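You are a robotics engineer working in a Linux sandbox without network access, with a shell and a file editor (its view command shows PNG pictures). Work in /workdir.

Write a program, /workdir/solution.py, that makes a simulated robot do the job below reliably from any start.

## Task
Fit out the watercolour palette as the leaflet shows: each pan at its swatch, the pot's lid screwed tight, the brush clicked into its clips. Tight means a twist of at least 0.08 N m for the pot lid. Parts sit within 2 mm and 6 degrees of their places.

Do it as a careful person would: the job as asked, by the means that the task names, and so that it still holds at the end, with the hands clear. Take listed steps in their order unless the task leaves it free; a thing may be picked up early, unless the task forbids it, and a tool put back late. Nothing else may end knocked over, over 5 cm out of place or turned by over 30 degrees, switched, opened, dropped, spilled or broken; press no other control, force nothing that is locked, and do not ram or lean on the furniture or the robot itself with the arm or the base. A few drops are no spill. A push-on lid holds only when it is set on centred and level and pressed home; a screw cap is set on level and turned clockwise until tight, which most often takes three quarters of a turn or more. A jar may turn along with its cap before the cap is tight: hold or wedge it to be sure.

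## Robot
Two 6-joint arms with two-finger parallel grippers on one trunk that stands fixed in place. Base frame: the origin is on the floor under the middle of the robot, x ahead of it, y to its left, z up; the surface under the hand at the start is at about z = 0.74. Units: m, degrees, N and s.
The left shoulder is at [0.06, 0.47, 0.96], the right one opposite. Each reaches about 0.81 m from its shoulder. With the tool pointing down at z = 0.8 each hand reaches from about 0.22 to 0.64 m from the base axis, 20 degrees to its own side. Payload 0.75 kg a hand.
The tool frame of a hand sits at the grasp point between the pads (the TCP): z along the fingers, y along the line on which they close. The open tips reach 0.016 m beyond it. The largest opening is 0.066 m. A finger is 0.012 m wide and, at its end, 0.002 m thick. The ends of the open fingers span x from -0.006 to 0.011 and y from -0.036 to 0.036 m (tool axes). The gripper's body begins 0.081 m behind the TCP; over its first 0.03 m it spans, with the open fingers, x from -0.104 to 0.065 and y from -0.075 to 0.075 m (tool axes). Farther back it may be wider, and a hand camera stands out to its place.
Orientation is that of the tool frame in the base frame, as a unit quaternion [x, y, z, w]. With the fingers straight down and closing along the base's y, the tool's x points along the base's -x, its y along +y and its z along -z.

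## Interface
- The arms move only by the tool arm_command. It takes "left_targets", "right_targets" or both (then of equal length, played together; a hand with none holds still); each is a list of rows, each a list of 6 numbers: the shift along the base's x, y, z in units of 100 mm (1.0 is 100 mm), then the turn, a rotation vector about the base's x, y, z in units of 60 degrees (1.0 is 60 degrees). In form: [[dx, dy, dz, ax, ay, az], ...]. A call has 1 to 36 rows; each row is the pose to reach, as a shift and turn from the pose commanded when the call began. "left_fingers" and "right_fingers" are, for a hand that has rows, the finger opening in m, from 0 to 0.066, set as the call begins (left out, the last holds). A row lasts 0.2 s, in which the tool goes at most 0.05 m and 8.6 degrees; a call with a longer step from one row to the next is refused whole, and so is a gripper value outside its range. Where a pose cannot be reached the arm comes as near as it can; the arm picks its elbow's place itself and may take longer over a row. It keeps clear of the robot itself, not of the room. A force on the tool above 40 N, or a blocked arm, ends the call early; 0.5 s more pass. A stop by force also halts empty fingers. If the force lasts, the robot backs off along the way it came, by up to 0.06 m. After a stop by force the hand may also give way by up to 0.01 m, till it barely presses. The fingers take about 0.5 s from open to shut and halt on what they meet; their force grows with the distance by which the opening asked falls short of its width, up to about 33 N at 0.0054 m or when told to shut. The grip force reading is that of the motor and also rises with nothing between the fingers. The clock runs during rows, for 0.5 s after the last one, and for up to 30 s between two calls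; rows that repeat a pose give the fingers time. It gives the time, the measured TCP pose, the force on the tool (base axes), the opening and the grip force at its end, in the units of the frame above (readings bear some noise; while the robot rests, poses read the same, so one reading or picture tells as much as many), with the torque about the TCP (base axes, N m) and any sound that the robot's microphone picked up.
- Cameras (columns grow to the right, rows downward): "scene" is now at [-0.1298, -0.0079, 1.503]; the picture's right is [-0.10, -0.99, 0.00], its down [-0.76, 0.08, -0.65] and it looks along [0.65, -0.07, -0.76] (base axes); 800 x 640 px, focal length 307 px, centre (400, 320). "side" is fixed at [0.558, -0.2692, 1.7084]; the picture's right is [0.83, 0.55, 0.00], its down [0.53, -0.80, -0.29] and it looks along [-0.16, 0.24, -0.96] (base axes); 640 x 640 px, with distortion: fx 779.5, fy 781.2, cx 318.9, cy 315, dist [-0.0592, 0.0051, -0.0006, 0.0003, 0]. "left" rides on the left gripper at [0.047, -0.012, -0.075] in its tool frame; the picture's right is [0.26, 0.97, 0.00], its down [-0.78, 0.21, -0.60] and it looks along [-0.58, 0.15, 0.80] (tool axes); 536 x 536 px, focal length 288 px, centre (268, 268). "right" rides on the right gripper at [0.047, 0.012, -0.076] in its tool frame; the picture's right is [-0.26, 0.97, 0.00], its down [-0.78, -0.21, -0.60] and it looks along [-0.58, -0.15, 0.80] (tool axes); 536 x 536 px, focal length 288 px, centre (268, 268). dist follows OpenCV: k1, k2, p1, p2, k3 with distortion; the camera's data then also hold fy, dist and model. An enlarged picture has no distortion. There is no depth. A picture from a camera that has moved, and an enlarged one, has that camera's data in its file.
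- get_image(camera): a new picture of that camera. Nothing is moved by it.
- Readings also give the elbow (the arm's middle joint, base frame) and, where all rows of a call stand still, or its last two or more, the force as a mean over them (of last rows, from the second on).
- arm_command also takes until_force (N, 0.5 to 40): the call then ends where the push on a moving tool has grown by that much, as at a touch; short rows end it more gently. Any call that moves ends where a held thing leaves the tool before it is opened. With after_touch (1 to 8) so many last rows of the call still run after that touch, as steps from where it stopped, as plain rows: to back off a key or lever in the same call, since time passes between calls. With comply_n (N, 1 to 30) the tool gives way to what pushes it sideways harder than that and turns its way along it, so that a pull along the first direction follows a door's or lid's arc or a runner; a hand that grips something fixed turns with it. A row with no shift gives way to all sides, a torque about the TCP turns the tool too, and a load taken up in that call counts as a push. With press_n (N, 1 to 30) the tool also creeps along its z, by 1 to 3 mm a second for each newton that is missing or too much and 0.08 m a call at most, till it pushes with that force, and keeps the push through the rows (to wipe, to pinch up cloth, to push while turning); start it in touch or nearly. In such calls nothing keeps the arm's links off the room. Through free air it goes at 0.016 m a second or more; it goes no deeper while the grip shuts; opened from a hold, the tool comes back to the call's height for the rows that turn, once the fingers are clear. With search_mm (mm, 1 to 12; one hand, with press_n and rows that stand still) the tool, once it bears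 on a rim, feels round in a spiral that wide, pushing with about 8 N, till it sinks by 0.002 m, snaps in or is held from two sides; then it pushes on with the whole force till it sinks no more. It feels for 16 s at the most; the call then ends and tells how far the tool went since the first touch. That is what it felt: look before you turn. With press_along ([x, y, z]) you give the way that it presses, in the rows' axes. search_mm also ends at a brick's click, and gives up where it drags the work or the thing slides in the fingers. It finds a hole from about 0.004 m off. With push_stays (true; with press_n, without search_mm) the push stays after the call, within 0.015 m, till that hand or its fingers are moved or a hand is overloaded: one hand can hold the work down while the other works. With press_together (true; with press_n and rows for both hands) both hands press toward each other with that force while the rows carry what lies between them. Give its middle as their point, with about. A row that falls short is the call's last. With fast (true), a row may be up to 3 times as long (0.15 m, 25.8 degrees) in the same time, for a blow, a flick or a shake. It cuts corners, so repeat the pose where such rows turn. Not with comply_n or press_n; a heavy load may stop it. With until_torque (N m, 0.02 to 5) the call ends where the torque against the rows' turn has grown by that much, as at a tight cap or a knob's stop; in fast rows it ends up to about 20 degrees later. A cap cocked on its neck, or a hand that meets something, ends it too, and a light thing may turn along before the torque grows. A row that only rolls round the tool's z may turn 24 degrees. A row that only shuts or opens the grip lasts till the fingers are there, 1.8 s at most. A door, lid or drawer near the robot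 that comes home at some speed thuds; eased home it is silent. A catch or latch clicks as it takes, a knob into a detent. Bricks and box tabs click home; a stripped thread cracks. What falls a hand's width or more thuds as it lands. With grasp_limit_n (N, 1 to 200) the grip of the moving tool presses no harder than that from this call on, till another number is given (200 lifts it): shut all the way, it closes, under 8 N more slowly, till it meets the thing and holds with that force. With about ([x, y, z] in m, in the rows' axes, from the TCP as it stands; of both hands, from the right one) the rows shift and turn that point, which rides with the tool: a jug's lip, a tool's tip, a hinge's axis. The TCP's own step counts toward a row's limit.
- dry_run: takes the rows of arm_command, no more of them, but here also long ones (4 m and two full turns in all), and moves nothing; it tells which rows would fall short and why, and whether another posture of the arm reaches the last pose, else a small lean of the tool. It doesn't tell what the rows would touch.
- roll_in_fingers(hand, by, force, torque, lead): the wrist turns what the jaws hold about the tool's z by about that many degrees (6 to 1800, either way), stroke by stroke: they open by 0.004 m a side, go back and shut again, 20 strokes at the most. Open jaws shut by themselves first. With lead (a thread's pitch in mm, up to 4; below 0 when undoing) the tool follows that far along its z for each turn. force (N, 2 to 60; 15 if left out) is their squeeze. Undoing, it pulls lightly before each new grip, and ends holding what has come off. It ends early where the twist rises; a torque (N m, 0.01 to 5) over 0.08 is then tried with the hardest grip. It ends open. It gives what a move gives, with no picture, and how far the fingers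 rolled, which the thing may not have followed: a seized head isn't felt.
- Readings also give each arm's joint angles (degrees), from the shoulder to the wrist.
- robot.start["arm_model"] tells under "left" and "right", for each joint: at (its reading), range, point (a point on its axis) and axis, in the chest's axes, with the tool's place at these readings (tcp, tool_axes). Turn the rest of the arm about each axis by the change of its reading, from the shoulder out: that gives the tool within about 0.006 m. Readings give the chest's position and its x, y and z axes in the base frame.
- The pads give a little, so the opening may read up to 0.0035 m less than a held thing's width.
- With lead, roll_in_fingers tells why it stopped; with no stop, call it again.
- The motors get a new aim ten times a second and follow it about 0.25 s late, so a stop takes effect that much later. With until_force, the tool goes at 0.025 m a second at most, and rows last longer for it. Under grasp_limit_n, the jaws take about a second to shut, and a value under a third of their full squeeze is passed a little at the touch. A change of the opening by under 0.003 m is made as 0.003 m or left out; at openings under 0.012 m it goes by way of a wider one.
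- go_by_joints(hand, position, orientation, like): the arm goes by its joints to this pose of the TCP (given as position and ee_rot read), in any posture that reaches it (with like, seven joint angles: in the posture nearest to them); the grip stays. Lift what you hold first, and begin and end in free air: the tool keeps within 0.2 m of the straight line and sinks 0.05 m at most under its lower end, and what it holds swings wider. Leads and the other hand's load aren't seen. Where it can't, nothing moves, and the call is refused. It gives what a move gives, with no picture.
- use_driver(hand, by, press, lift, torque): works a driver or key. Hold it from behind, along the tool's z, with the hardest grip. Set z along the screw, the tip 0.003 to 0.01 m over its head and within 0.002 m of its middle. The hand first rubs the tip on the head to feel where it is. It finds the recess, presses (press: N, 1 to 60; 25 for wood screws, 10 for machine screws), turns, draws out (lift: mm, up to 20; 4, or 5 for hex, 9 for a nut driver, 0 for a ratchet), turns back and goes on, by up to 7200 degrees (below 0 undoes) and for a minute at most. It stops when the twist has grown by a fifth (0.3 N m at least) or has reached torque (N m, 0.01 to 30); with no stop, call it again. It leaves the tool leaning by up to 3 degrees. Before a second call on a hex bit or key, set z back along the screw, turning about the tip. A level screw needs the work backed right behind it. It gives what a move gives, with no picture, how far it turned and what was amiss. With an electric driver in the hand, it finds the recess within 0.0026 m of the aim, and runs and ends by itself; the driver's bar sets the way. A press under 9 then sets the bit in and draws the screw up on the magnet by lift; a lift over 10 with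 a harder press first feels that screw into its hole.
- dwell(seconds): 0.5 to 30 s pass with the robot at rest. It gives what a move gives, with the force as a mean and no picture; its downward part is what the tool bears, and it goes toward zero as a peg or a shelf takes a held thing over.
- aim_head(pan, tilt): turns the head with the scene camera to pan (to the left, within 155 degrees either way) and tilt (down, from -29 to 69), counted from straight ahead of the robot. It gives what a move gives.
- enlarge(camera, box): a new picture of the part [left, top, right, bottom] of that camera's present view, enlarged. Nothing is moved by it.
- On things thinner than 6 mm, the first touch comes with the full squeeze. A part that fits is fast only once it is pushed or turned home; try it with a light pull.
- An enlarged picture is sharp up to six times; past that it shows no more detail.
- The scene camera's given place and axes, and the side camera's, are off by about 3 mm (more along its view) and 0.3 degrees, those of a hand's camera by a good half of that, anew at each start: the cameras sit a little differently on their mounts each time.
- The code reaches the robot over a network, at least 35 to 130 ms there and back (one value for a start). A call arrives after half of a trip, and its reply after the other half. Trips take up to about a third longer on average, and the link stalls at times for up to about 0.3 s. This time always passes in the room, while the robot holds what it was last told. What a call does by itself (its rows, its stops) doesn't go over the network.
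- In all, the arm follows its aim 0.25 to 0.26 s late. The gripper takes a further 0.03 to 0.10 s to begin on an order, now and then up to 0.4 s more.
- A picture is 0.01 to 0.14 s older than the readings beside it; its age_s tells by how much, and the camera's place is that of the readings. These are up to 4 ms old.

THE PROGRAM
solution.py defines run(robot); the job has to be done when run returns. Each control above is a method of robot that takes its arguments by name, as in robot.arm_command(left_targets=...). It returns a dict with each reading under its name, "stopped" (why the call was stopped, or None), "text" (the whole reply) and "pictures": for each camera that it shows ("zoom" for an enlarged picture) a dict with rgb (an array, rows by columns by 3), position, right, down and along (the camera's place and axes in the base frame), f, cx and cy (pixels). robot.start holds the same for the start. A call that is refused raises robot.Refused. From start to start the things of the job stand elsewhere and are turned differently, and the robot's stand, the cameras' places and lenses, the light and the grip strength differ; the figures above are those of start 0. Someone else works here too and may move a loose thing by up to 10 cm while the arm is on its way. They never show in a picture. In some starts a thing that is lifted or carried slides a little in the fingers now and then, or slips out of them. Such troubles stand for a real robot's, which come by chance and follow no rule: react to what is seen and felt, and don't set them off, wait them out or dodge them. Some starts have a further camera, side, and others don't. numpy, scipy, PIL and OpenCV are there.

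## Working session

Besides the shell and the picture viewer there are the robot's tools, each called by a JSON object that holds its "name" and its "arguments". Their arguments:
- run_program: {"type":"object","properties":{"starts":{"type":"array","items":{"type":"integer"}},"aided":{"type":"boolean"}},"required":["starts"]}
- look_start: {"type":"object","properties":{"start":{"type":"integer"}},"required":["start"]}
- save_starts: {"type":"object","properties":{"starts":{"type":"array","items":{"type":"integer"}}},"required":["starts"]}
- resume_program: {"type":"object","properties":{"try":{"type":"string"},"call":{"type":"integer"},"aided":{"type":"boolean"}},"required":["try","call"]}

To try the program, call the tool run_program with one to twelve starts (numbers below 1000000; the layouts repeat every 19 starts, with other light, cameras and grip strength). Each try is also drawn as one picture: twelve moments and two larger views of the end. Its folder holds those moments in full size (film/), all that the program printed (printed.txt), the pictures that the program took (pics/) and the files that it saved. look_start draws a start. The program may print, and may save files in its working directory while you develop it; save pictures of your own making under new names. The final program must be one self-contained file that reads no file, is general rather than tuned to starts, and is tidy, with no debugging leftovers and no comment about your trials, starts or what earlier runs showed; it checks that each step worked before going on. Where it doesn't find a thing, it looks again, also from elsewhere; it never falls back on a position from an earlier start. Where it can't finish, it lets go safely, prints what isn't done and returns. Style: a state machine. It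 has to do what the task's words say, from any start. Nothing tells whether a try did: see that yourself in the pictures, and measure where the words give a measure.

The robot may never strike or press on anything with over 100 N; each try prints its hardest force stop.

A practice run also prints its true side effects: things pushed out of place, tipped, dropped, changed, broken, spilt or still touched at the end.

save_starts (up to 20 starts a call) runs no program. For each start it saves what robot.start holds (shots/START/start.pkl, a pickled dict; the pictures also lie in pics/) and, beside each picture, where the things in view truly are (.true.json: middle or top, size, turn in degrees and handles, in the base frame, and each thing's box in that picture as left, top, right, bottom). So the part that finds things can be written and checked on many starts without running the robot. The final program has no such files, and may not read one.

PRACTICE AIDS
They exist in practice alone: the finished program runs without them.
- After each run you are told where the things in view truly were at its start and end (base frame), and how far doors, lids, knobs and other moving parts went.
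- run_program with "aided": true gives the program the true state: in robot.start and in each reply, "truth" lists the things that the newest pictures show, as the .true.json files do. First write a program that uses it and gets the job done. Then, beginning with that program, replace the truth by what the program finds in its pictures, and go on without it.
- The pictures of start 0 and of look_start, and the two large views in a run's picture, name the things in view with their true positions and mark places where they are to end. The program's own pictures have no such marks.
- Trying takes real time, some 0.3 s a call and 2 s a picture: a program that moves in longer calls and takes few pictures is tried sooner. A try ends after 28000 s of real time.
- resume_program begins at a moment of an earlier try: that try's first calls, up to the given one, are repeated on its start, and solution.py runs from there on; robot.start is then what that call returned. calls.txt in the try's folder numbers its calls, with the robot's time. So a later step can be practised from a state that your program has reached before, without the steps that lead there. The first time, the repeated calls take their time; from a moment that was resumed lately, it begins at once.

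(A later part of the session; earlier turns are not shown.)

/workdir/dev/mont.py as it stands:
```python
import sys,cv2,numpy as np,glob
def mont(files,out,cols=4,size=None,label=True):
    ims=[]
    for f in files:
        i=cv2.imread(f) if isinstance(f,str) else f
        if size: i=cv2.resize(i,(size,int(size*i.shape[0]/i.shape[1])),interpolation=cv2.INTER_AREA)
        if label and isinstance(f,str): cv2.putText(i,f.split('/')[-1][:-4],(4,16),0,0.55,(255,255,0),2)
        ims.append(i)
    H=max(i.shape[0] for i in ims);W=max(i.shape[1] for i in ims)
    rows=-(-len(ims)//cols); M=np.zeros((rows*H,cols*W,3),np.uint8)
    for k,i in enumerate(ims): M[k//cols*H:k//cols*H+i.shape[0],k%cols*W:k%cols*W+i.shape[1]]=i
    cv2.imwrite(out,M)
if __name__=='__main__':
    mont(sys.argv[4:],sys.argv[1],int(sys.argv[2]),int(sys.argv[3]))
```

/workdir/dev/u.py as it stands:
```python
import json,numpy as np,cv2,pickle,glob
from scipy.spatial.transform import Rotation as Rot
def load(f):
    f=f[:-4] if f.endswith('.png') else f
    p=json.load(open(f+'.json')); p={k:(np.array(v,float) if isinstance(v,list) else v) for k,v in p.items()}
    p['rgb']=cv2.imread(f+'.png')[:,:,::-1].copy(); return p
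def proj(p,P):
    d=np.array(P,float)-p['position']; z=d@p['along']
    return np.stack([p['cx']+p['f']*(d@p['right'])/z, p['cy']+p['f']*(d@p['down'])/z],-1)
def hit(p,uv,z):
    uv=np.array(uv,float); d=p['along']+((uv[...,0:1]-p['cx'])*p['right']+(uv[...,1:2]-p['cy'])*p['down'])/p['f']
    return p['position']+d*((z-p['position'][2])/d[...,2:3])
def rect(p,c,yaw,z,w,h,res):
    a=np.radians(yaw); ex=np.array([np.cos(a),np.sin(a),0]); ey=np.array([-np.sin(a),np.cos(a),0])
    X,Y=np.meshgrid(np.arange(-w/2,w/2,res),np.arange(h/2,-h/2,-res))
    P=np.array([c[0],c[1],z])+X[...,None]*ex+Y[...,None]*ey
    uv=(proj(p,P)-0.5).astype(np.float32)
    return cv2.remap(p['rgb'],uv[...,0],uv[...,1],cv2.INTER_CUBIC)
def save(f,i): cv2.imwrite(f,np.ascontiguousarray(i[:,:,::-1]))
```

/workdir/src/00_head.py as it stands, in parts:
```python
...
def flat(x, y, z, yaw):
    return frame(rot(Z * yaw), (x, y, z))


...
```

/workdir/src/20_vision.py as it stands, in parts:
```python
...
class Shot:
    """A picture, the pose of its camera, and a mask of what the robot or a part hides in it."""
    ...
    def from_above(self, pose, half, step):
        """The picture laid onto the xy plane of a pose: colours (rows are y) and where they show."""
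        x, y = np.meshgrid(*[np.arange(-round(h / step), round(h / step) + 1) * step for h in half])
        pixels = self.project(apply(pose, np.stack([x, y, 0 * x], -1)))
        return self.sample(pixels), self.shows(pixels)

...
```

```bash
cd /workdir; cat src/20_vision.py src/30_arm.py
```

```text
# ---------------------------------------------------------------- pictures

class Shot:
    """A picture, the pose of its camera, and a mask of what the robot or a part hides in it."""

    def __init__(self, picture, pose=None):
        self.rgb = picture["rgb"].astype(np.float32)
        self.focal = picture["f"]
        self.centre = np.array([picture["cx"], picture["cy"]])
        axes = np.stack([picture["right"], picture["down"], picture["along"]], 1)
        given = frame(Rotation.from_matrix(axes).as_matrix(), picture["position"])
        self.pose = given if pose is None else pose
        self.hidden = np.zeros(self.rgb.shape[:2], np.uint8)
        self.hidden[:3] = self.hidden[-3:] = self.hidden[:, :3] = self.hidden[:, -3:] = 1

    def project(self, points):
        local = (points - self.pose[:3, 3]) @ self.pose[:3, :3]
        return local[..., :2] / np.maximum(local[..., 2:], 1e-4) * self.focal + self.centre

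    def hide(self, points, margin=2):
        hull = cv2.convexHull(np.clip(self.project(points), -9000, 9000).astype(np.int32))
        cv2.fillConvexPoly(self.hidden, hull, 1)
        cv2.polylines(self.hidden, [hull], True, 1, 2 * margin + 1)

    def shows(self, pixels):
        height, width = self.hidden.shape
        columns = np.clip(pixels[..., 0], 0, width - 1).astype(int)
        rows = np.clip(pixels[..., 1], 0, height - 1).astype(int)
        return self.hidden[rows, columns] == 0

    def sample(self, pixels):
        pixels = np.clip(pixels - 0.5, -9, 9000).astype(np.float32)
        return cv2.remap(self.rgb, pixels[..., 0], pixels[..., 1], cv2.INTER_LINEAR,
                         borderMode=cv2.BORDER_REPLICATE)

    def colour(self, pose, points):
        """Median colour at these points of a thing, or None where too few of them show."""
        pixels = self.project(apply(pose, points))
        pixels = pixels[self.shows(pixels)]
        return np.median(self.sample(pixels[None])[0], 0) if len(pixels) > 0.2 * len(points) else None

    def from_above(self, pose, half, step):
        """The picture laid onto the xy plane of a pose: colours (rows are y) and where they show."""
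        x, y = np.meshgrid(*[np.arange(-round(h / step), round(h / step) + 1) * step for h in half])
        pixels = self.project(apply(pose, np.stack([x, y, 0 * x], -1)))
        return self.sample(pixels), self.shows(pixels)

    def edges_near(self, pixels, normals, signs, reach):
        """Offsets along the normals to the strongest edge of the right sign, and which were found."""
        steps = np.arange(-reach - 2, reach + 2.01, 0.5)
        line = pixels[:, None] + normals[:, None] * steps[:, None]
        along = normals[:, None, ::-1] * [1, -1]
        profile = sum(self.sample(line + along * k) for k in (-1, 0, 1)) / 3
        slope = 2 * gaussian_filter1d(profile, 1.5, axis=1, order=1)
        strength = norm(slope, axis=2) * (slope.sum(2) * signs[:, None] >= 0)
        score = np.sqrt(strength) * np.exp(-0.5 * (steps / reach) ** 2) * self.shows(line)
        score[:, 1:-1] *= (strength[:, 1:-1] >= strength[:, 2:]) & (strength[:, 1:-1] >= strength[:, :-2])
        score[:, :4] = score[:, -4:] = 0
        best, index = score.argmax(1).clip(1, len(steps) - 2), np.arange(len(pixels))
        before, peak, after = (strength[index, best + k] for k in (-1, 0, 1))
        fraction = np.clip(0.5 * (before - after) / np.minimum(before - 2 * peak + after, -1e-6), -1, 1)
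        return steps[best] + 0.5 * fraction, (score[index, best] > 0) & (peak > 7)


class Fit:
    """The pose of a shape that best explains its edges in a picture, starting from a guess.

    info is what the picture alone tells about the pose; support is the share of the edge points in
    view that lie on an edge, and seen the share of all its edge points that are in view.
    """

    def __init__(self, shot, shape, guess, covariance, reaches=(6, 4, 2.5, 1.5), start=None):
        self.pose = guess if start is None else start
        self.info, self.support, self.seen = np.zeros((6, 6)), 0.0, 0.0
        prior, bloom = np.diag(np.r_[np.zeros(6), 1 / 0.3 ** 2]), 0.2
        prior[:6, :6] = inv(covariance)
        points, tangents, signs = shape.edges(apply(inv(self.pose), shot.pose[:3, 3]), reaches[0] > 8)
        for reach in reaches:
            pixels = shot.project(apply(self.pose, points))
            along = shot.project(apply(self.pose, points + tangents * 1e-4)) - pixels
            normals = along[:, ::-1] * [1, -1] / (norm(along, axis=1)[:, None] + 1e-12)
            visible = shot.shows(pixels)
            self.seen = visible.mean()
            offsets, found = shot.edges_near(pixels, normals, signs, reach)
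            found &= visible
            if found.sum() < 8:
                self.support = 0.0
                return
            local, normal, sign = points[found], normals[found], signs[found]
            target = pixels[found] + normal * offsets[found, None]
            moved = [shot.project(apply(self.pose @ twist(step), local)) for step in np.eye(6) * 1e-5]
            jacobian = np.stack([((m - pixels[found]) * normal).sum(1) / 1e-5 for m in moved] + [-sign], 1)
            noise = (0.2 * reach) ** 2 * max(1.0, found.sum() / 25)
            for _ in range(4):
                error = ((target - shot.project(apply(self.pose, local))) * normal).sum(1) + bloom * sign
                weighted = jacobian.T / (noise * (1 + (error / (0.25 * reach)) ** 2))
                off = np.r_[untwist(inv(guess) @ self.pose), bloom - 0.2]
                step = np.linalg.solve(weighted @ jacobian + prior, weighted @ error - prior @ off)
                self.pose, bloom = self.pose @ twist(step[:6]), bloom + step[6]
        info = weighted @ jacobian
        self.info = info[:6, :6] - np.outer(info[:6, 6], info[6, :6]) / (info[6, 6] + prior[6, 6])
        self.support = (abs(error) < 0.8).sum() / visible.sum()
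        self.count = (abs(error) < 0.8).sum()


def candidates(shots, shape, centre, half, count, step=MM):
    """Level poses in a box round a point at which the shape's top face matches edges in the pictures."""
    image, shown = 0, False
    for shot in shots:
        colours, shows = shot.from_above(shift(*centre), half, step)
        image, shown = np.where(shows[..., None], colours, image), shown | shows
    image = cv2.GaussianBlur(image.astype(np.float32), (0, 0), 0.7)
    dx, dy = (cv2.Sobel(image, -1, *order, scale=1 / 8) for order in ((1, 0), (0, 1)))
    weight = cv2.erode(shown.astype(np.uint8), np.ones((5, 5))) / ((dx ** 2 + dy ** 2).sum(2) + 8.0 ** 2)
    fields = (dx ** 2 - dy ** 2).sum(2) * weight, (2 * dx * dy).sum(2) * weight
    points, tangents, _ = shape.top.arrays()
    radius = norm(points[:, :2], axis=1).max()
    size = int(radius / step) + 2
    yaws = np.arange(0, 2 * np.pi / shape.symmetry, 2 * step / radius) if shape.symmetry else np.zeros(1)
    best, best_yaw = np.full(shown.shape, -1.0), np.zeros(shown.shape)
    for yaw in yaws:
        cells = np.rint(apply(turn(Z, yaw), points)[:, :2] / step).astype(int) + size
        angles = 2 * (np.arctan2(tangents[:, 1], tangents[:, 0]) + yaw)
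        score = 0
        for field, part in zip(fields, (np.cos(angles), np.sin(angles))):
            kernel = np.zeros((2 * size + 1,) * 2, np.float32)
            np.add.at(kernel, (cells[:, 1], cells[:, 0]), -part / len(points))
            score = score + cv2.filter2D(field, -1, kernel, borderType=cv2.BORDER_CONSTANT)
        best_yaw[score > best] = yaw
        best = np.maximum(best, score)
    peaks = np.argwhere(best == maximum_filter(best, 11))
    peaks = peaks[np.argsort(-best[tuple(peaks.T)])[:count]]
    middle = np.array(shown.shape) // 2
    return [flat(*(centre + np.r_[(peak - middle)[::-1] * step, 0]), best_yaw[tuple(peak)]) for peak in peaks]


# ---------------------------------------------------------------- the arms

DOWN = frame(np.diag([-1.0, 1, -1]))
WIDE_OPEN = 0.066
CAMERA_MOUNTS = {
    "left": frame(Rotation.from_quat([-0.249, -0.1915, 0.5789, 0.7525]).as_matrix(), (0.0473, -0.0126, -0.0755)),
    "right": frame(Rotation.from_quat([-0.1915, -0.249, 0.7525, 0.5789]).as_matrix(), (0.0473, 0.0126, -0.0755)),
}


class Trouble(Exception):
    """A step did not work."""


def about_y(angle):
    c, s = np.cos(angle), np.sin(angle)
    return np.array([[c, 0, s], [0, 1, 0], [-s, 0, c]])


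def about_z(angle):
    c, s = np.cos(angle), np.sin(angle)
    return np.array([[c, -s, 0], [s, c, 0], [0, 0, 1]])


def wrapped(angle):
    return (angle + np.pi) % (2 * np.pi) - np.pi


class Link:
    """The robot and its newest readings."""

    def __init__(self, robot):
        self.robot, self.now = robot, robot.start

    def call(self, name, **arguments):
        reply = getattr(self.robot, name)(**arguments)
        if "left_position" in reply:
            self.now = reply
        return reply

    def picture(self, camera, box=None):
        if box is None:
            return self.call("get_image", camera=camera)["pictures"][camera]
        return self.call("enlarge", camera=camera, box=[int(edge) for edge in box])["pictures"]["zoom"]


class Arm:
    """One arm with its hand camera. Poses are true ones: the readings, corrected by what it has seen.

    The joints sag and stick, so each is aimed past its goal by its sag and its play.
    """
    PLAY = np.array([0.13, 0.66, 0.44, 0.15, 0.25, 0.18]) * DEG
    LOWEST = np.array([-120, -60, 5, -110, 15, -173]) * DEG
    HIGHEST = np.array([120, 69.5, 170, 110, 124, 173]) * DEG

    def __init__(self, link, hand):
        self.link, self.hand = link, hand
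        start = link.robot.start
        model = start["arm_model"][hand]
        points = np.array(model["point"] + [model["tcp"]]) + start["chest position"]
        self.shoulder = points[1]
        self.upper, self.fore, self.length = norm(np.diff(points[[1, 3, 5, 7]], axis=0), axis=1)
        self.crank = np.arccos((points[3, 2] - points[1, 2]) / self.upper) - model["at"][1] * DEG
        self.errors = np.zeros(9)
        self.doubt = np.diag(np.r_[np.array([1.3, 0.8, 0.9, 3.5, 3, 3.5]) * DEG, np.array([6, 4, 2]) * MM] ** 2)
        self.mount = CAMERA_MOUNTS[hand]
        self.wish = self.joints
        self.aim = self.wish + np.array([0, -0.73, -0.08, 0, -0.07, 0]) * DEG
        self.in_hand = None
        self.held = None

    # kinematics

    def forward(self, q):
        base = about_z(q[0])
        forearm = base @ about_y(q[1] + q[2])
        tool = forearm @ about_z(q[3]) @ about_y(q[4]) @ about_z(q[5])
        elbow = self.shoulder + self.upper * (base @ about_y(q[1] + self.crank))[:, 2]
        return frame(tool, elbow + self.fore * forearm[:, 2] + self.length * tool[:, 2])

    def inverse(self, pose):
        wrist = pose[:3, 3] - self.length * pose[:3, 2] - self.shoulder
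        a, b, d = self.upper, self.fore, norm(wrist)
        azimuth, polar = np.arctan2(wrist[1], wrist[0]), np.arccos(wrist[2] / d)
        upper = polar - np.arccos(min(1, (a * a + d * d - b * b) / (2 * a * d)))
        fore = polar + np.arccos(min(1, (b * b + d * d - a * a) / (2 * b * d)))
        r = (about_z(azimuth) @ about_y(fore)).T @ pose[:3, :3]
        return np.array([azimuth, upper - self.crank, fore - upper + self.crank, np.arctan2(r[1, 2], r[0, 2]),
                         np.arccos(np.clip(r[2, 2], -1, 1)), np.arctan2(r[2, 1], -r[2, 0])])

    def true_pose(self, q, errors):
        return shift(*errors[6:]) @ self.forward(q + errors[:6])

    def solve(self, pose):
        """The joint readings at which the tool truly has this pose."""
        return wrapped(self.inverse(shift(*-self.errors[6:]) @ pose) - self.errors[:6])

    def strain(self, pose):
        """0 for an easy pose, growing towards the joints' limits; infinite with too little to spare."""
        q = self.solve(pose)
        spare = np.minimum(q - self.LOWEST, self.HIGHEST - q)
        return np.inf if spare.min() < 3 * DEG else (np.maximum(0, 1.5 - spare / (10 * DEG)) ** 2).sum()

    def sag(self, q):
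        upper, fore = np.sin(q[1] + self.crank), np.sin(q[1] + q[2])
        tool = self.forward(q)[:2, 2] @ [np.cos(q[0]), np.sin(q[0])]
        return np.array([0, -1.14 * upper - 0.32 * fore + 0.16 * tool, -0.26 * fore - 0.51 * tool,
                         0, -0.28 * tool, 0]) * DEG

    # readings

    @property
    def joints(self):
        now = self.link.now
        return self.inverse(frame(Rotation.from_quat(now[self.hand + "_ee_rot"]).as_matrix(),
                                  now[self.hand + "_position"]))

    @property
    def pose(self):
        return self.true_pose(self.joints, self.errors)

    @property
    def gap(self):
        return self.link.now[self.hand + "_finger_gap"]

    # seeing

    def find_mount(self, picture):
        """Where the camera sits, from the open fingertips in its picture; tells whether they were found."""
        shot = Shot(picture, CAMERA_MOUNTS[self.hand])
        starts = [shift(x, y) for x, y in itertools.product((0, -2.5 * MM, 2.5 * MM), repeat=2)]
        fit = best_fit(shot, Fingers, np.eye(4), spread(1.5, 1.5, 0.12, 0.12), starts)
        if fit.support > 0.8:
            self.mount = inv(fit.pose) @ shot.pose
        return fit.support > 0.8

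    def shoot(self):
        picture = self.link.picture(self.hand)
        shot = Shot(picture, self.pose @ self.mount)
        for side in (-1, 1):
            shot.hide(apply(self.pose, Fingers.finger(side, self.gap)))
        return shot

    def learn(self, fit, known, covariance):
        """Refine the joint offsets by a thing just seen, whose pose is known so well; gives its pose anew."""
        q, relative = self.joints, inv(self.pose) @ fit.pose

        def misfit(errors):
            return untwist(inv(known) @ self.true_pose(q, errors) @ relative)

        noise = inv(fit.info + np.eye(6)) + covariance + spread(0.8, 0.8, 0.2, 0.15)
        slope = np.stack([(misfit(self.errors + step) - misfit(self.errors)) / 1e-5 for step in np.eye(9) * 1e-5], 1)
        gain = self.doubt @ slope.T @ inv(slope @ self.doubt @ slope.T + noise)
        self.errors = self.errors - gain @ misfit(self.errors)
        self.doubt = self.doubt - gain @ slope @ self.doubt
        self.doubt += np.diag(np.r_[np.full(6, 0.03 * DEG), np.full(3, 0.2 * MM)] ** 2)
        return self.pose @ relative

    # moving

    def sweep(self, start, end):
        """Poses between two, the wrist going straight while the hand turns the way that its roll allows."""
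        change = self.solve(end) - self.solve(start)
        yaw = np.arctan2(end[1, 1], end[0, 1]) - np.arctan2(start[1, 1], start[0, 1])
        yaw = change[0] - change[5] + wrapped(yaw - change[0] + change[5])
        rest = rotvec(about_z(-yaw) @ end[:3, :3] @ start[:3, :3].T)
        first, last = (pose[:3, 3] - self.length * pose[:3, 2] * [1, 1, 0] for pose in (start, end))
        count = int(max(norm(last - first) / 0.03, np.hypot(yaw, norm(rest)) / (6.5 * DEG))) + 1
        poses = []
        for share in np.arange(1, count + 1) / count:
            tool = about_z(share * yaw) @ rot(share * rest) @ start[:3, :3]
            poses.append(frame(tool, first + share * (last - first) + self.length * tool[:, 2] * [1, 1, 0]))
        return poses

    def follow(self, poses, pressing=False, **options):
        """Go through these poses. While pressing, go on from the last goal instead of from the reading."""
        wish = self.wish if pressing else self.joints
        slack = self.aim - wish - self.sag(wish)
        aims = []
        for goal in map(self.solve, poses):
            if (goal < self.LOWEST).any() or (goal > self.HIGHEST).any():
                raise Trouble(f"the {self.hand} hand can't reach its goal")
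            band = self.PLAY + np.maximum(0, abs(slack) - self.PLAY) * np.exp(-abs(goal - wish) / (3 * DEG))
            slack = np.clip(slack + 12 * (goal - wish), np.where(slack < 0, -band, -self.PLAY),
                            np.where(slack > 0, band, self.PLAY))
            aims.append(goal + self.sag(goal) + slack)
            wish = goal
        self.wish = wish
        while aims:
            rows, reached = self.rows_towards(aims)
            reply = self.command(rows, **options)
            if reply["stopped"]:
                return reply
            self.aim = reached
        return reply

    def rows_towards(self, aims):
        """Takes as many aims off the list as fit into one call; gives their rows and the last of them."""
        origin, reached, rows = self.forward(self.aim), self.aim, [np.zeros(6)]
        while aims and len(rows) <= 36 and norm(rows[-1][3:]) < 2.5:
            pose = self.forward(aims[0])
            row = np.r_[(pose[:3, 3] - origin[:3, 3]) * 10, rotvec(pose @ inv(origin)) / (60 * DEG)]
            if norm((row - rows[-1])[:3]) > 0.49 or norm((row - rows[-1])[3:]) > 0.141:
                aims.insert(0, (reached + aims[0]) / 2)
            else:
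                rows.append(row)
                reached = aims.pop(0)
        return rows[1:], reached

    def command(self, rows, fingers=None, **options):
        options[self.hand + "_targets"] = np.asarray(rows, float).tolist()
        if fingers is not None:
            options[self.hand + "_fingers"] = float(np.clip(fingers, 0, WIDE_OPEN))
        reply = self.link.call("arm_command", **options)
        if reply["stopped"]:
            self.wish = self.joints
            self.aim = self.wish + self.sag(self.wish)
        return reply

    def go(self, *goals, pressing=False, **options):
        """Go through these poses on straight ways."""
        poses = [self.true_pose(self.wish, self.errors) if pressing else self.pose]
        for goal in goals:
            poses += self.sweep(poses[-1], goal)
        reply = self.follow(poses[1:], pressing, **options)
        if reply["stopped"]:
            raise Trouble(f"the {self.hand} hand was stopped: {reply['stopped']}")

    def settle(self, goal, within, tries=4):
        """Go to a pose nearby and correct until the tool is this close to it."""
        for _ in range(tries):
            off = untwist(inv(goal) @ self.pose)
            if norm(off[:3]) < within and norm(off[3:]) < within / 0.07:
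                return
            self.go(goal)

    def set_fingers(self, opening, **options):
        self.command([np.zeros(6)], opening, **options)
```

```bash
cd /workdir; cat dev/core.py; cat dev/t1.py; cat /tmp/lay.txt | head -80; cat solution.py
```

```text
import glob,sys,json,pickle,time,os
for _f in sorted(glob.glob('/workdir/src/*.py')): exec(compile(open(_f).read(),_f,'exec'),globals())
sys.path.insert(0,'/workdir/dev')
from u import load,save
from mont import mont
np.set_printoptions(precision=2,suppress=True,linewidth=200)
def truth(s):
    th={}
    for f in glob.glob(f'/workdir/shots/{s%19}/pics/*.true.json'):
        for t in json.load(open(f))['things']: th[(t['name'],tuple(t['centre']))]=t
    o={}
    for k in sorted(th): o.setdefault(k[0],[]).append(th[k])
    return o
def draw(shot,items,sc=2,crop=None,mask=True):
    i=shot.rgb.copy()
    if mask: i[shot.hidden>0]=i[shot.hidden>0]*.7+[0,0,70]
    i=cv2.resize(i.clip(0,255).astype(np.uint8),None,fx=sc,fy=sc,interpolation=cv2.INTER_CUBIC)
    for shape,T in items:
        P=shape.edges(apply(inv(T),shot.pose[:3,3]),False)[0]
        for u,v in shot.project(apply(T,P)):
            if abs(u)<2000 and abs(v)<2000: cv2.circle(i,(int(u*sc*16-8),int(v*sc*16-8)),18,(0,255,0),-1,cv2.LINE_AA,4)
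    if crop:
        u,v=(shot.project(items[0][1][:3,3])*sc).astype(int);i=cv2.copyMakeBorder(i,crop,crop,crop,crop,0)[max(v,0):max(v,0)+2*crop,max(u,0):max(u,0)+2*crop]
    return np.ascontiguousarray(i[:,:,::-1])
from core import *
runs=sorted(glob.glob('../runs/00[45]_*'))
for r in runs:
    s=int(r.split('start')[1]);tr=truth(s)
    shots=[Shot(load(f)) for f in sorted(glob.glob(r+'/pics/*zoom.png'))]
    print('==',r)
    for name,shape,n,step in [('watercolour palette',PALETTE,2,2*MM),('paint pan',PAN,14,MM),('mixing dish',DISH,2,MM),('water pot',POT,3,MM),('pot lid',LID,3,MM),('travel brush',BRUSH,3,MM)]:
        t=time.time();C=candidates(shots,shape,np.array([.42,-.06,shape.level]),(.23,.43),n,step);out=[]
        for c in C:
            fs=[Fit(sh,shape,c,spread(3,.3,.2,4),(4,2.5,1.5,1.5)) for sh in shots];f=max(fs,key=lambda f:f.support*f.seen)
            tt=min(tr[name],key=lambda t:norm(t['centre'][:2]-f.pose[:2,3]));d=(f.pose[:2,3]-tt['centre'][:2])*1000
            out.append(f"{f.support:.2f}/{f.seen:.1f}"+(f"({d[0]:.0f},{d[1]:.0f},{(np.degrees(yaw_of(f.pose))-tt['yaw']+90)%180-90 if shape.symmetry else 0:.0f})" if norm(d)<15 else 'x'))
        print(name[-6:],f'{time.time()-t:.1f}s',*out)
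== 0 ['scene', 'right', 'left', 'side'] [0.3291, 0.1273, 1.0026] [0.3752, -0.1807, 1.001] [-5.9, 49.4] [0.0001, 0.0, 0.9599] [-0.1298 -0.0079  1.503 ] 306.7 (640, 800, 3) 287.7 (536, 536, 3) [0.06, 0.47, 0.0]
    brush rest [0.24, -0.187, 0.746] [0.09, 0.022, 0.013] -101.0 0
    mixing dish [0.52, -0.226, 0.748] [0.1, 0.04, 0.016] 1.0 0
    mould rib [0.282, 0.355, 0.747] [0.008, 0.137, 0.014] -90.0 0
    mould rib [0.282, 0.4, 0.747] [0.008, 0.137, 0.014] -90.0 0
    paint pan [0.24, 0.167, 0.747] [0.024, 0.036, 0.014] -173.0 0
    paint pan [0.281, 0.253, 0.747] [0.024, 0.036, 0.014] -100.0 0
    paint pan [0.324, 0.186, 0.747] [0.024, 0.036, 0.014] 129.0 0
    paint pan [0.382, 0.134, 0.747] [0.024, 0.036, 0.014] -66.0 0
    paint pan [0.427, 0.194, 0.747] [0.024, 0.036, 0.014] -132.0 0
    paint pan [0.452, 0.117, 0.747] [0.024, 0.036, 0.014] 52.0 0
    paint pan [0.503, 0.217, 0.747] [0.024, 0.036, 0.014] -152.0 0
    paint pan [0.515, 0.13, 0.747] [0.024, 0.036, 0.014] 42.0 0
    pot lid [0.31, -0.332, 0.746] [0.043, 0.043, 0.013] 164.0 0
    travel brush [0.239, -0.191, 0.752] [0.168, 0.009, 0.009] -101.0 5
    water pot [0.397, -0.234, 0.759] [0.041, 0.041, 0.039] -22.0 0
    watercolour palette [0.425, -0.052, 0.748] [0.24, 0.22, 0.017] -90.0 0
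== 1 ['scene', 'right', 'left', 'side'] [0.3424, 0.0832, 1.0375] [0.3487, -0.23, 1.0684] [6.9, 60.8] [-0.0002, -0.0001, 0.9601] [-0.1418  0.008   1.4886] 362.1 (640, 800, 3) 287.7 (536, 536, 3) [0.06, 0.47, 0.0]
    brush rest [0.298, -0.289, 0.746] [0.09, 0.022, 0.013] -80.0 0
    mixing dish [0.521, -0.304, 0.748] [0.1, 0.04, 0.016] 51.0 0
    mould rib [0.282, 0.355, 0.747] [0.008, 0.137, 0.014] -90.0 0
    mould rib [0.282, 0.4, 0.747] [0.008, 0.137, 0.014] -90.0 0
    paint pan [0.218, 0.003, 0.747] [0.024, 0.036, 0.014] -108.0 0
    paint pan [0.222, 0.286, 0.747] [0.024, 0.036, 0.014] -81.0 0
    paint pan [0.32, 0.21, 0.747] [0.024, 0.036, 0.014] -88.0 0
    paint pan [0.412, 0.193, 0.747] [0.024, 0.036, 0.014] -73.0 0
    paint pan [0.414, 0.126, 0.747] [0.024, 0.036, 0.014] 151.0 0
    paint pan [0.484, 0.201, 0.747] [0.024, 0.036, 0.014] -176.0 0
    paint pan [0.502, 0.138, 0.747] [0.024, 0.036, 0.014] 81.0 0
    paint pan [0.563, 0.162, 0.747] [0.024, 0.036, 0.014] -163.0 0
    pot lid [0.405, -0.308, 0.746] [0.043, 0.043, 0.013] 126.0 0
    travel brush [0.299, -0.293, 0.752] [0.168, 0.009, 0.009] -80.0 5
    water pot [0.375, -0.219, 0.759] [0.041, 0.041, 0.039] -59.0 0
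    watercolour palette [0.433, -0.043, 0.748] [0.24, 0.22, 0.017] -95.0 0
== 2 ['scene', 'right', 'left', 'side'] [0.3334, 0.1151, 0.9933] [0.3648, -0.203, 1.039] [4.7, 45.8] [-0.0, -0.0, 0.9599] [-0.1266  0.0066  1.5079] 368.8 (640, 800, 3) 287.7 (536, 536, 3) [0.06, 0.47, 0.0]
    brush rest [0.268, -0.139, 0.746] [0.09, 0.022, 0.013] -77.0 0
    mixing dish [0.549, -0.346, 0.748] [0.1, 0.04, 0.016] 15.0 0
    mould rib [0.282, 0.355, 0.747] [0.008, 0.137, 0.014] -90.0 0
    mould rib [0.282, 0.4, 0.747] [0.008, 0.137, 0.014] -90.0 0
    paint pan [0.241, 0.087, 0.747] [0.024, 0.036, 0.014] 2.0 0
    paint pan [0.296, 0.136, 0.747] [0.024, 0.036, 0.014] -78.0 0
    paint pan [0.301, 0.23, 0.747] [0.024, 0.036, 0.014] 86.0 0
    paint pan [0.35, 0.28, 0.747] [0.024, 0.036, 0.014] 170.0 0
    paint pan [0.415, 0.199, 0.747] [0.024, 0.036, 0.014] 132.0 0
    paint pan [0.473, 0.144, 0.747] [0.024, 0.036, 0.014] 116.0 0
    paint pan [0.482, 0.237, 0.747] [0.024, 0.036, 0.014] -26.0 0
    paint pan [0.578, 0.167, 0.747] [0.024, 0.036, 0.014] -164.0 0
    pot lid [0.343, -0.316, 0.746] [0.043, 0.043, 0.013] 96.0 0
    travel brush [0.268, -0.143, 0.752] [0.168, 0.009, 0.009] -77.0 5
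    water pot [0.437, -0.245, 0.759] [0.041, 0.041, 0.039] -172.0 0
    watercolour palette [0.481, -0.067, 0.748] [0.24, 0.22, 0.017] -91.0 0
== 3 ['scene', 'right', 'left', 'side'] [0.3495, 0.0404, 0.9889] [0.3368, -0.2953, 0.9851] [-0.3, 56.0] [-0.0, -0.0, 0.96] [-1.3600e-01 -4.0000e-04  1.4944e+00] 315.2 (640, 800, 3) 287.7 (536, 536, 3) [0.06, 0.47, 0.0]
    brush rest [0.245, -0.28, 0.746] [0.09, 0.022, 0.013] -92.0 0
    mixing dish [0.51, -0.376, 0.748] [0.1, 0.04, 0.016] -36.0 0
    mould rib [0.282, 0.305, 0.747] [0.008, 0.137, 0.014] -90.0 0
    mould rib [0.282, 0.35, 0.747] [0.008, 0.137, 0.014] -90.0 0
    paint pan [0.233, 0.148, 0.747] [0.024, 0.036, 0.014] -156.0 0
    paint pan [0.259, 0.038, 0.747] [0.024, 0.036, 0.014] 96.0 0
    paint pan [0.301, 0.199, 0.747] [0.024, 0.036, 0.014] 98.0 0
    paint pan [0.384, 0.109, 0.747] [0.024, 0.036, 0.014] 33.0 0
    paint pan [0.456, 0.126, 0.747] [0.024, 0.036, 0.014] 3.0 0
    paint pan [0.469, 0.069, 0.747] [0.024, 0.036, 0.014] -13.0 0
    paint pan [0.531, 0.063, 0.747] [0.024, 0.036, 0.014] 93.0 0
    paint pan [0.539, 0.137, 0.747] [0.024, 0.036, 0.014] -89.0 0
    pot lid [0.331, -0.279, 0.746] [0.043, 0.043, 0.013] -45.0 0
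    travel brush [0.244, -0.284, 0.752] [0.168, 0.009, 0.009] -92.0 5
    water pot [0.413, -0.305, 0.759] [0.041, 0.041, 0.039] -158.0 0
    watercolour palette [0.447, -0.09, 0.748] [0.24, 0.22, 0.017] -90.0 0
== 4 ['scene', 'right', 'left', 'side'] [0.2863, 0.0349, 1.0461] [0.3714, -0.3408, 1.0477] [-13.3, 50.9] [-0.0001, 0.0, 0.96] [-0.1329 -0.0175  1.5009] 414.9 (640, 800, 3) 287.7 (536, 536, 3) [0.06, 0.47, 0.0]
    brush rest [0.224, -0.36, 0.746] [0.09, 0.022, 0.013] -101.0 0
    mixing dish [0.486, -0.342, 0.748] [0.1, 0.04, 0.016] -134.0 0
    mould rib [0.282, 0.255, 0.747] [0.008, 0.137, 0.014] -90.0 0
    mould rib [0.282, 0.3, 0.747] [0.008, 0.137, 0.014] -90.0 0
    paint pan [0.224, 0.128, 0.747] [0.024, 0.036, 0.014] -3.0 0
    paint pan [0.282, -0.027, 0.747] [0.024, 0.036, 0.014] -176.0 0
    paint pan [0.306, 0.129, 0.747] [0.024, 0.036, 0.014] 126.0 0
    paint pan [0.347, 0.056, 0.747] [0.024, 0.036, 0.014] -45.0 0
    paint pan [0.418, 0.016, 0.747] [0.024, 0.036, 0.014] -85.0 0
    paint pan [0.433, 0.087, 0.747] [0.024, 0.036, 0.014] -175.0 0
    paint pan [0.493, 0.089, 0.747] [0.024, 0.036, 0.014] 85.0 0
import numpy as np, cv2, time, pickle
from scipy.spatial.transform import Rotation as Rot
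def rv(v): return Rot.from_rotvec(v).as_matrix()
def logr(R): return Rot.from_matrix(R).as_rotvec()
DOWN=np.diag([-1.,1,-1])
def Rz(d): return rv([0,0,np.radians(d)])
def Ry(d): return rv([0,np.radians(d),0])
def Rx(d): return rv([np.radians(d),0,0])
class Bot:
    def __init__(s,robot):
        s.r=robot; s.last=robot.start; s.log=[]; s.n=0
        s.cmd={h:s.read(h) for h in('left','right')}
    def read(s,h):
        return np.array(s.last[h+'_position'],float),Rot.from_quat(s.last[h+'_ee_rot']).as_matrix()
    def call(s,name,**k):
        r=getattr(s.r,name)(**k); s.n+=1
        if 'left_position' in r: s.last=r
        s.log.append(dict(n=s.n,name=name,args=k,cmd=dict(s.cmd),res={a:b for a,b in r.items() if a!='pictures'},cams={c:{a:b for a,b in p.items() if a!='rgb'} for c,p in r.get('pictures',{}).items()}))
        return r
    def move(s,h,p=None,R=None,n=None,hold=0,step=0.03,fing=None,**k):
        p0,R0=s.cmd[h]
        p=p0 if p is None else np.array(p,float); R=R0 if R is None else R
        w=logr(R@R0.T); d=p-p0
        n=n or int(max(1,np.ceil(np.linalg.norm(d)/step),np.ceil(np.degrees(np.linalg.norm(w))/8)))
        rows=[list(d*(i+1)/n*10)+list(np.degrees(w)*(i+1)/n/60) for i in range(n)]
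        rows+=[rows[-1]]*hold
        s.cmd[h]=(p,R)
        k[h+'_targets']=[[float(x) for x in r] for r in rows]
        if fing is not None:k[h+'_fingers']=fing
        return s.call('arm_command',**k)
    def save(s): pickle.dump(s.log,open('log.pkl','wb'))
def proj(p,P):
    d=np.array(P,float)-p['position']; z=d@p['along']
    return np.stack([p['cx']+p['f']*(d@p['right'])/z, p['cy']+p['f']*(d@p['down'])/z],-1)
def run(robot):
    b=Bot(robot)
    try:
        b.move('right',[0.3,-0.47,1.0],DOWN)
        p=robot.start['pictures']['scene']
        P=np.array([0.3,0.0,1.05]);v=P-p['position'];v/=np.linalg.norm(v)
        z=np.array([0,-1.,0]);z-=v*(z@v);z/=np.linalg.norm(z)
        for x in (v,np.cross(v,z)*np.sign(np.cross(v,z)[2])*-1):
            R=np.stack([x,np.cross(z,x),z],1)
            r=b.move('left',P,R,hold=2,fing=0.04);print(r['stopped'],r['left_position'],r['left_joint angles'])
            u,w=proj(p,P-z*0.05)
            b.call('enlarge',camera='scene',box=[int(u-70),int(w-65),int(u+70),int(w+65)])
            u,w=proj(p,P-z*0.01)
            b.call('enlarge',camera='scene',box=[int(u-30),int(w-24),int(u+30),int(w+24)])
        b.move('left',[0.3,0.3,1.05],DOWN)
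        h='right'
        def look(c,yaw,tilt,dist,half):
            R=Rz(yaw)@DOWN@Ry(tilt);c=np.array(c)
            b.move(h,b.cmd[h][0]*[1,1,0]+[0,0,.88])
            b.move(h,(c-R[:,2]*dist)*[1,1,0]+[0,0,.88],R)
            b.move(h,c-R[:,2]*dist,R,hold=1)
            q=b.call('get_image',camera=h)['pictures'][h];u,w=proj(q,c)
            b.call('enlarge',camera=h,box=[int(u-half),max(0,int(w-half)),int(u+half),max(0,int(w-half))+2*half])
        look([.33,-.097,.757],90,-25,.04,60)
        look([.397,-.234,.77],90,-25,.05,75)
        look([.31,-.332,.75],90,-25,.04,75)
        look([.52,-.226,.755],0,0,.05,130)
        look([.239,-.191,.755],90,-10,.05,130)
        b.move(h,b.cmd[h][0]*[1,1,0]+[0,0,.9])
        b.move(h,[0.3,-0.47,1.0],DOWN)
        h='left'
        look([.324,.186,.752],-51,-10,.04,60)
    finally: b.save()
```

View /workdir/start0/pics/000_side.png

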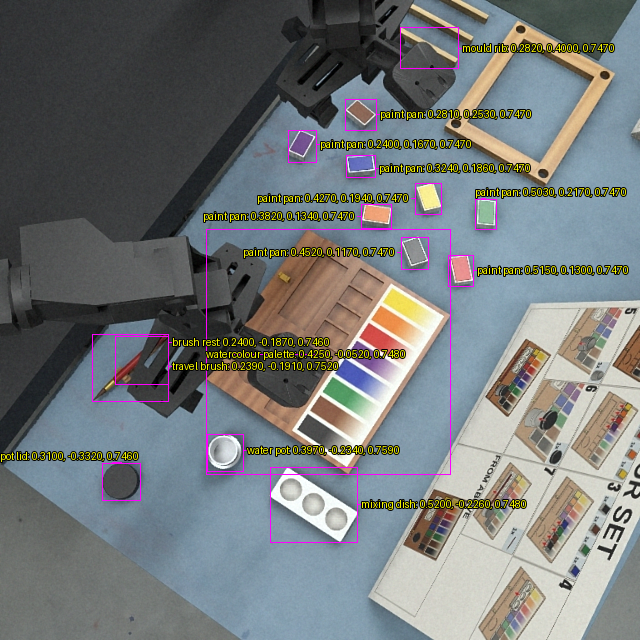

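View /workdir/start0/pics/000_right.png

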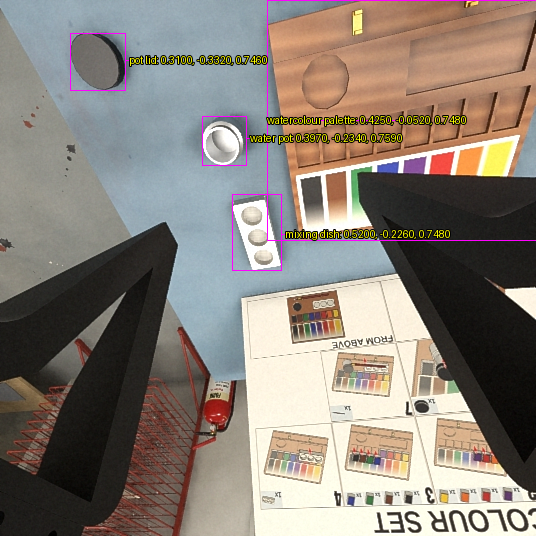

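```bash
cd /workdir; ls runs/004_start0/pics | head -50; cat runs/004_start0/pics/*zoom.json; echo; cat dev/u.py; python3 - <<'E'
import pickle,glob
for s in range(19):
    d=pickle.load(open(f'shots/{s}/start.pkl','rb'))
    print(s,[(c,'dist' in p) for c,p in d['pictures'].items() if 'dist' in p],end=';')
E
cd dev; cat > m1.py <<'E'
from core import *
ims=[]
for s in range(19):
    d=pickle.load(open(f'../shots/{s}/start.pkl','rb'))
    sh=Shot(d['pictures']['scene'])
    im,ok=sh.from_above(flat(.45,-.04,.745,-np.pi/2),(.5,.27),.003)
    ims.append(np.ascontiguousarray(im[::-1,:,::-1]).clip(0,255).astype(np.uint8))
ims.append(ims[0]*0)
cv2.imwrite('../v/a.png',np.vstack([np.hstack(ims[i:i+4]) for i in range(0,20,4)]))
E
python3 m1.py
```

```text
000_left.json
000_left.png
000_right.json
000_right.png
000_scene.json
000_scene.png
000_side.json
000_side.png
005_scene.json
005_scene.png
006_zoom.json
006_zoom.png
007_zoom.json
007_zoom.png
009_left.json
009_left.png
012_left.json
012_left.png
014_left.json
014_left.png
017_left.json
017_left.png
021_left.json
021_left.png
027_right.json
027_right.png
029_right.json
029_right.png
031_right.json
031_right.png
034_right.json
034_right.png
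038_right.json
038_right.png
043_right.json
043_right.png
048_right.json
048_right.png
053_right.json
053_right.png
{"position": [-0.1351, -0.005, 1.4956], "right": [-0.07, -0.9975, 0.0], "down": [-0.8178, 0.0574, -0.5726], "along": [0.5712, -0.0401, -0.8198], "f": 1443.5, "cx": 752.9, "cy": 329.4, "age_s": 0.043}{"position": [-0.1351, -0.005, 1.4956], "right": [-0.07, -0.9976, 0.0], "down": [-0.8178, 0.0574, -0.5726], "along": [0.5712, -0.0401, -0.8198], "f": 1443.5, "cx": -47.1, "cy": 329.4, "age_s": 0.046}
import json,numpy as np,cv2,pickle,glob
from scipy.spatial.transform import Rotation as Rot
def load(f):
    f=f[:-4] if f.endswith('.png') else f
    p=json.load(open(f+'.json')); p={k:(np.array(v,float) if isinstance(v,list) else v) for k,v in p.items()}
    p['rgb']=cv2.imread(f+'.png')[:,:,::-1].copy(); return p
def proj(p,P):
    d=np.array(P,float)-p['position']; z=d@p['along']
    return np.stack([p['cx']+p['f']*(d@p['right'])/z, p['cy']+p['f']*(d@p['down'])/z],-1)
def hit(p,uv,z):
    uv=np.array(uv,float); d=p['along']+((uv[...,0:1]-p['cx'])*p['right']+(uv[...,1:2]-p['cy'])*p['down'])/p['f']
    return p['position']+d*((z-p['position'][2])/d[...,2:3])
def rect(p,c,yaw,z,w,h,res):
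    a=np.radians(yaw); ex=np.array([np.cos(a),np.sin(a),0]); ey=np.array([-np.sin(a),np.cos(a),0])
    X,Y=np.meshgrid(np.arange(-w/2,w/2,res),np.arange(h/2,-h/2,-res))
    P=np.array([c[0],c[1],z])+X[...,None]*ex+Y[...,None]*ey
    uv=(proj(p,P)-0.5).astype(np.float32)
    return cv2.remap(p['rgb'],uv[...,0],uv[...,1],cv2.INTER_CUBIC)
def save(f,i): cv2.imwrite(f,np.ascontiguousarray(i[:,:,::-1]))
0 [('side', True)];1 [('side', True)];2 [('side', True)];3 [('side', True)];4 [('side', True)];5 [('side', True)];6 [('side', True)];7 [('side', True)];8 [('side', True)];9 [('side', True)];10 [('side', True)];11 [('side', True)];12 [('side', True)];13 [('side', True)];14 [('side', True)];15 [('side', True)];16 [('side', True)];17 [('side', True)];18 [('side', True)];
```

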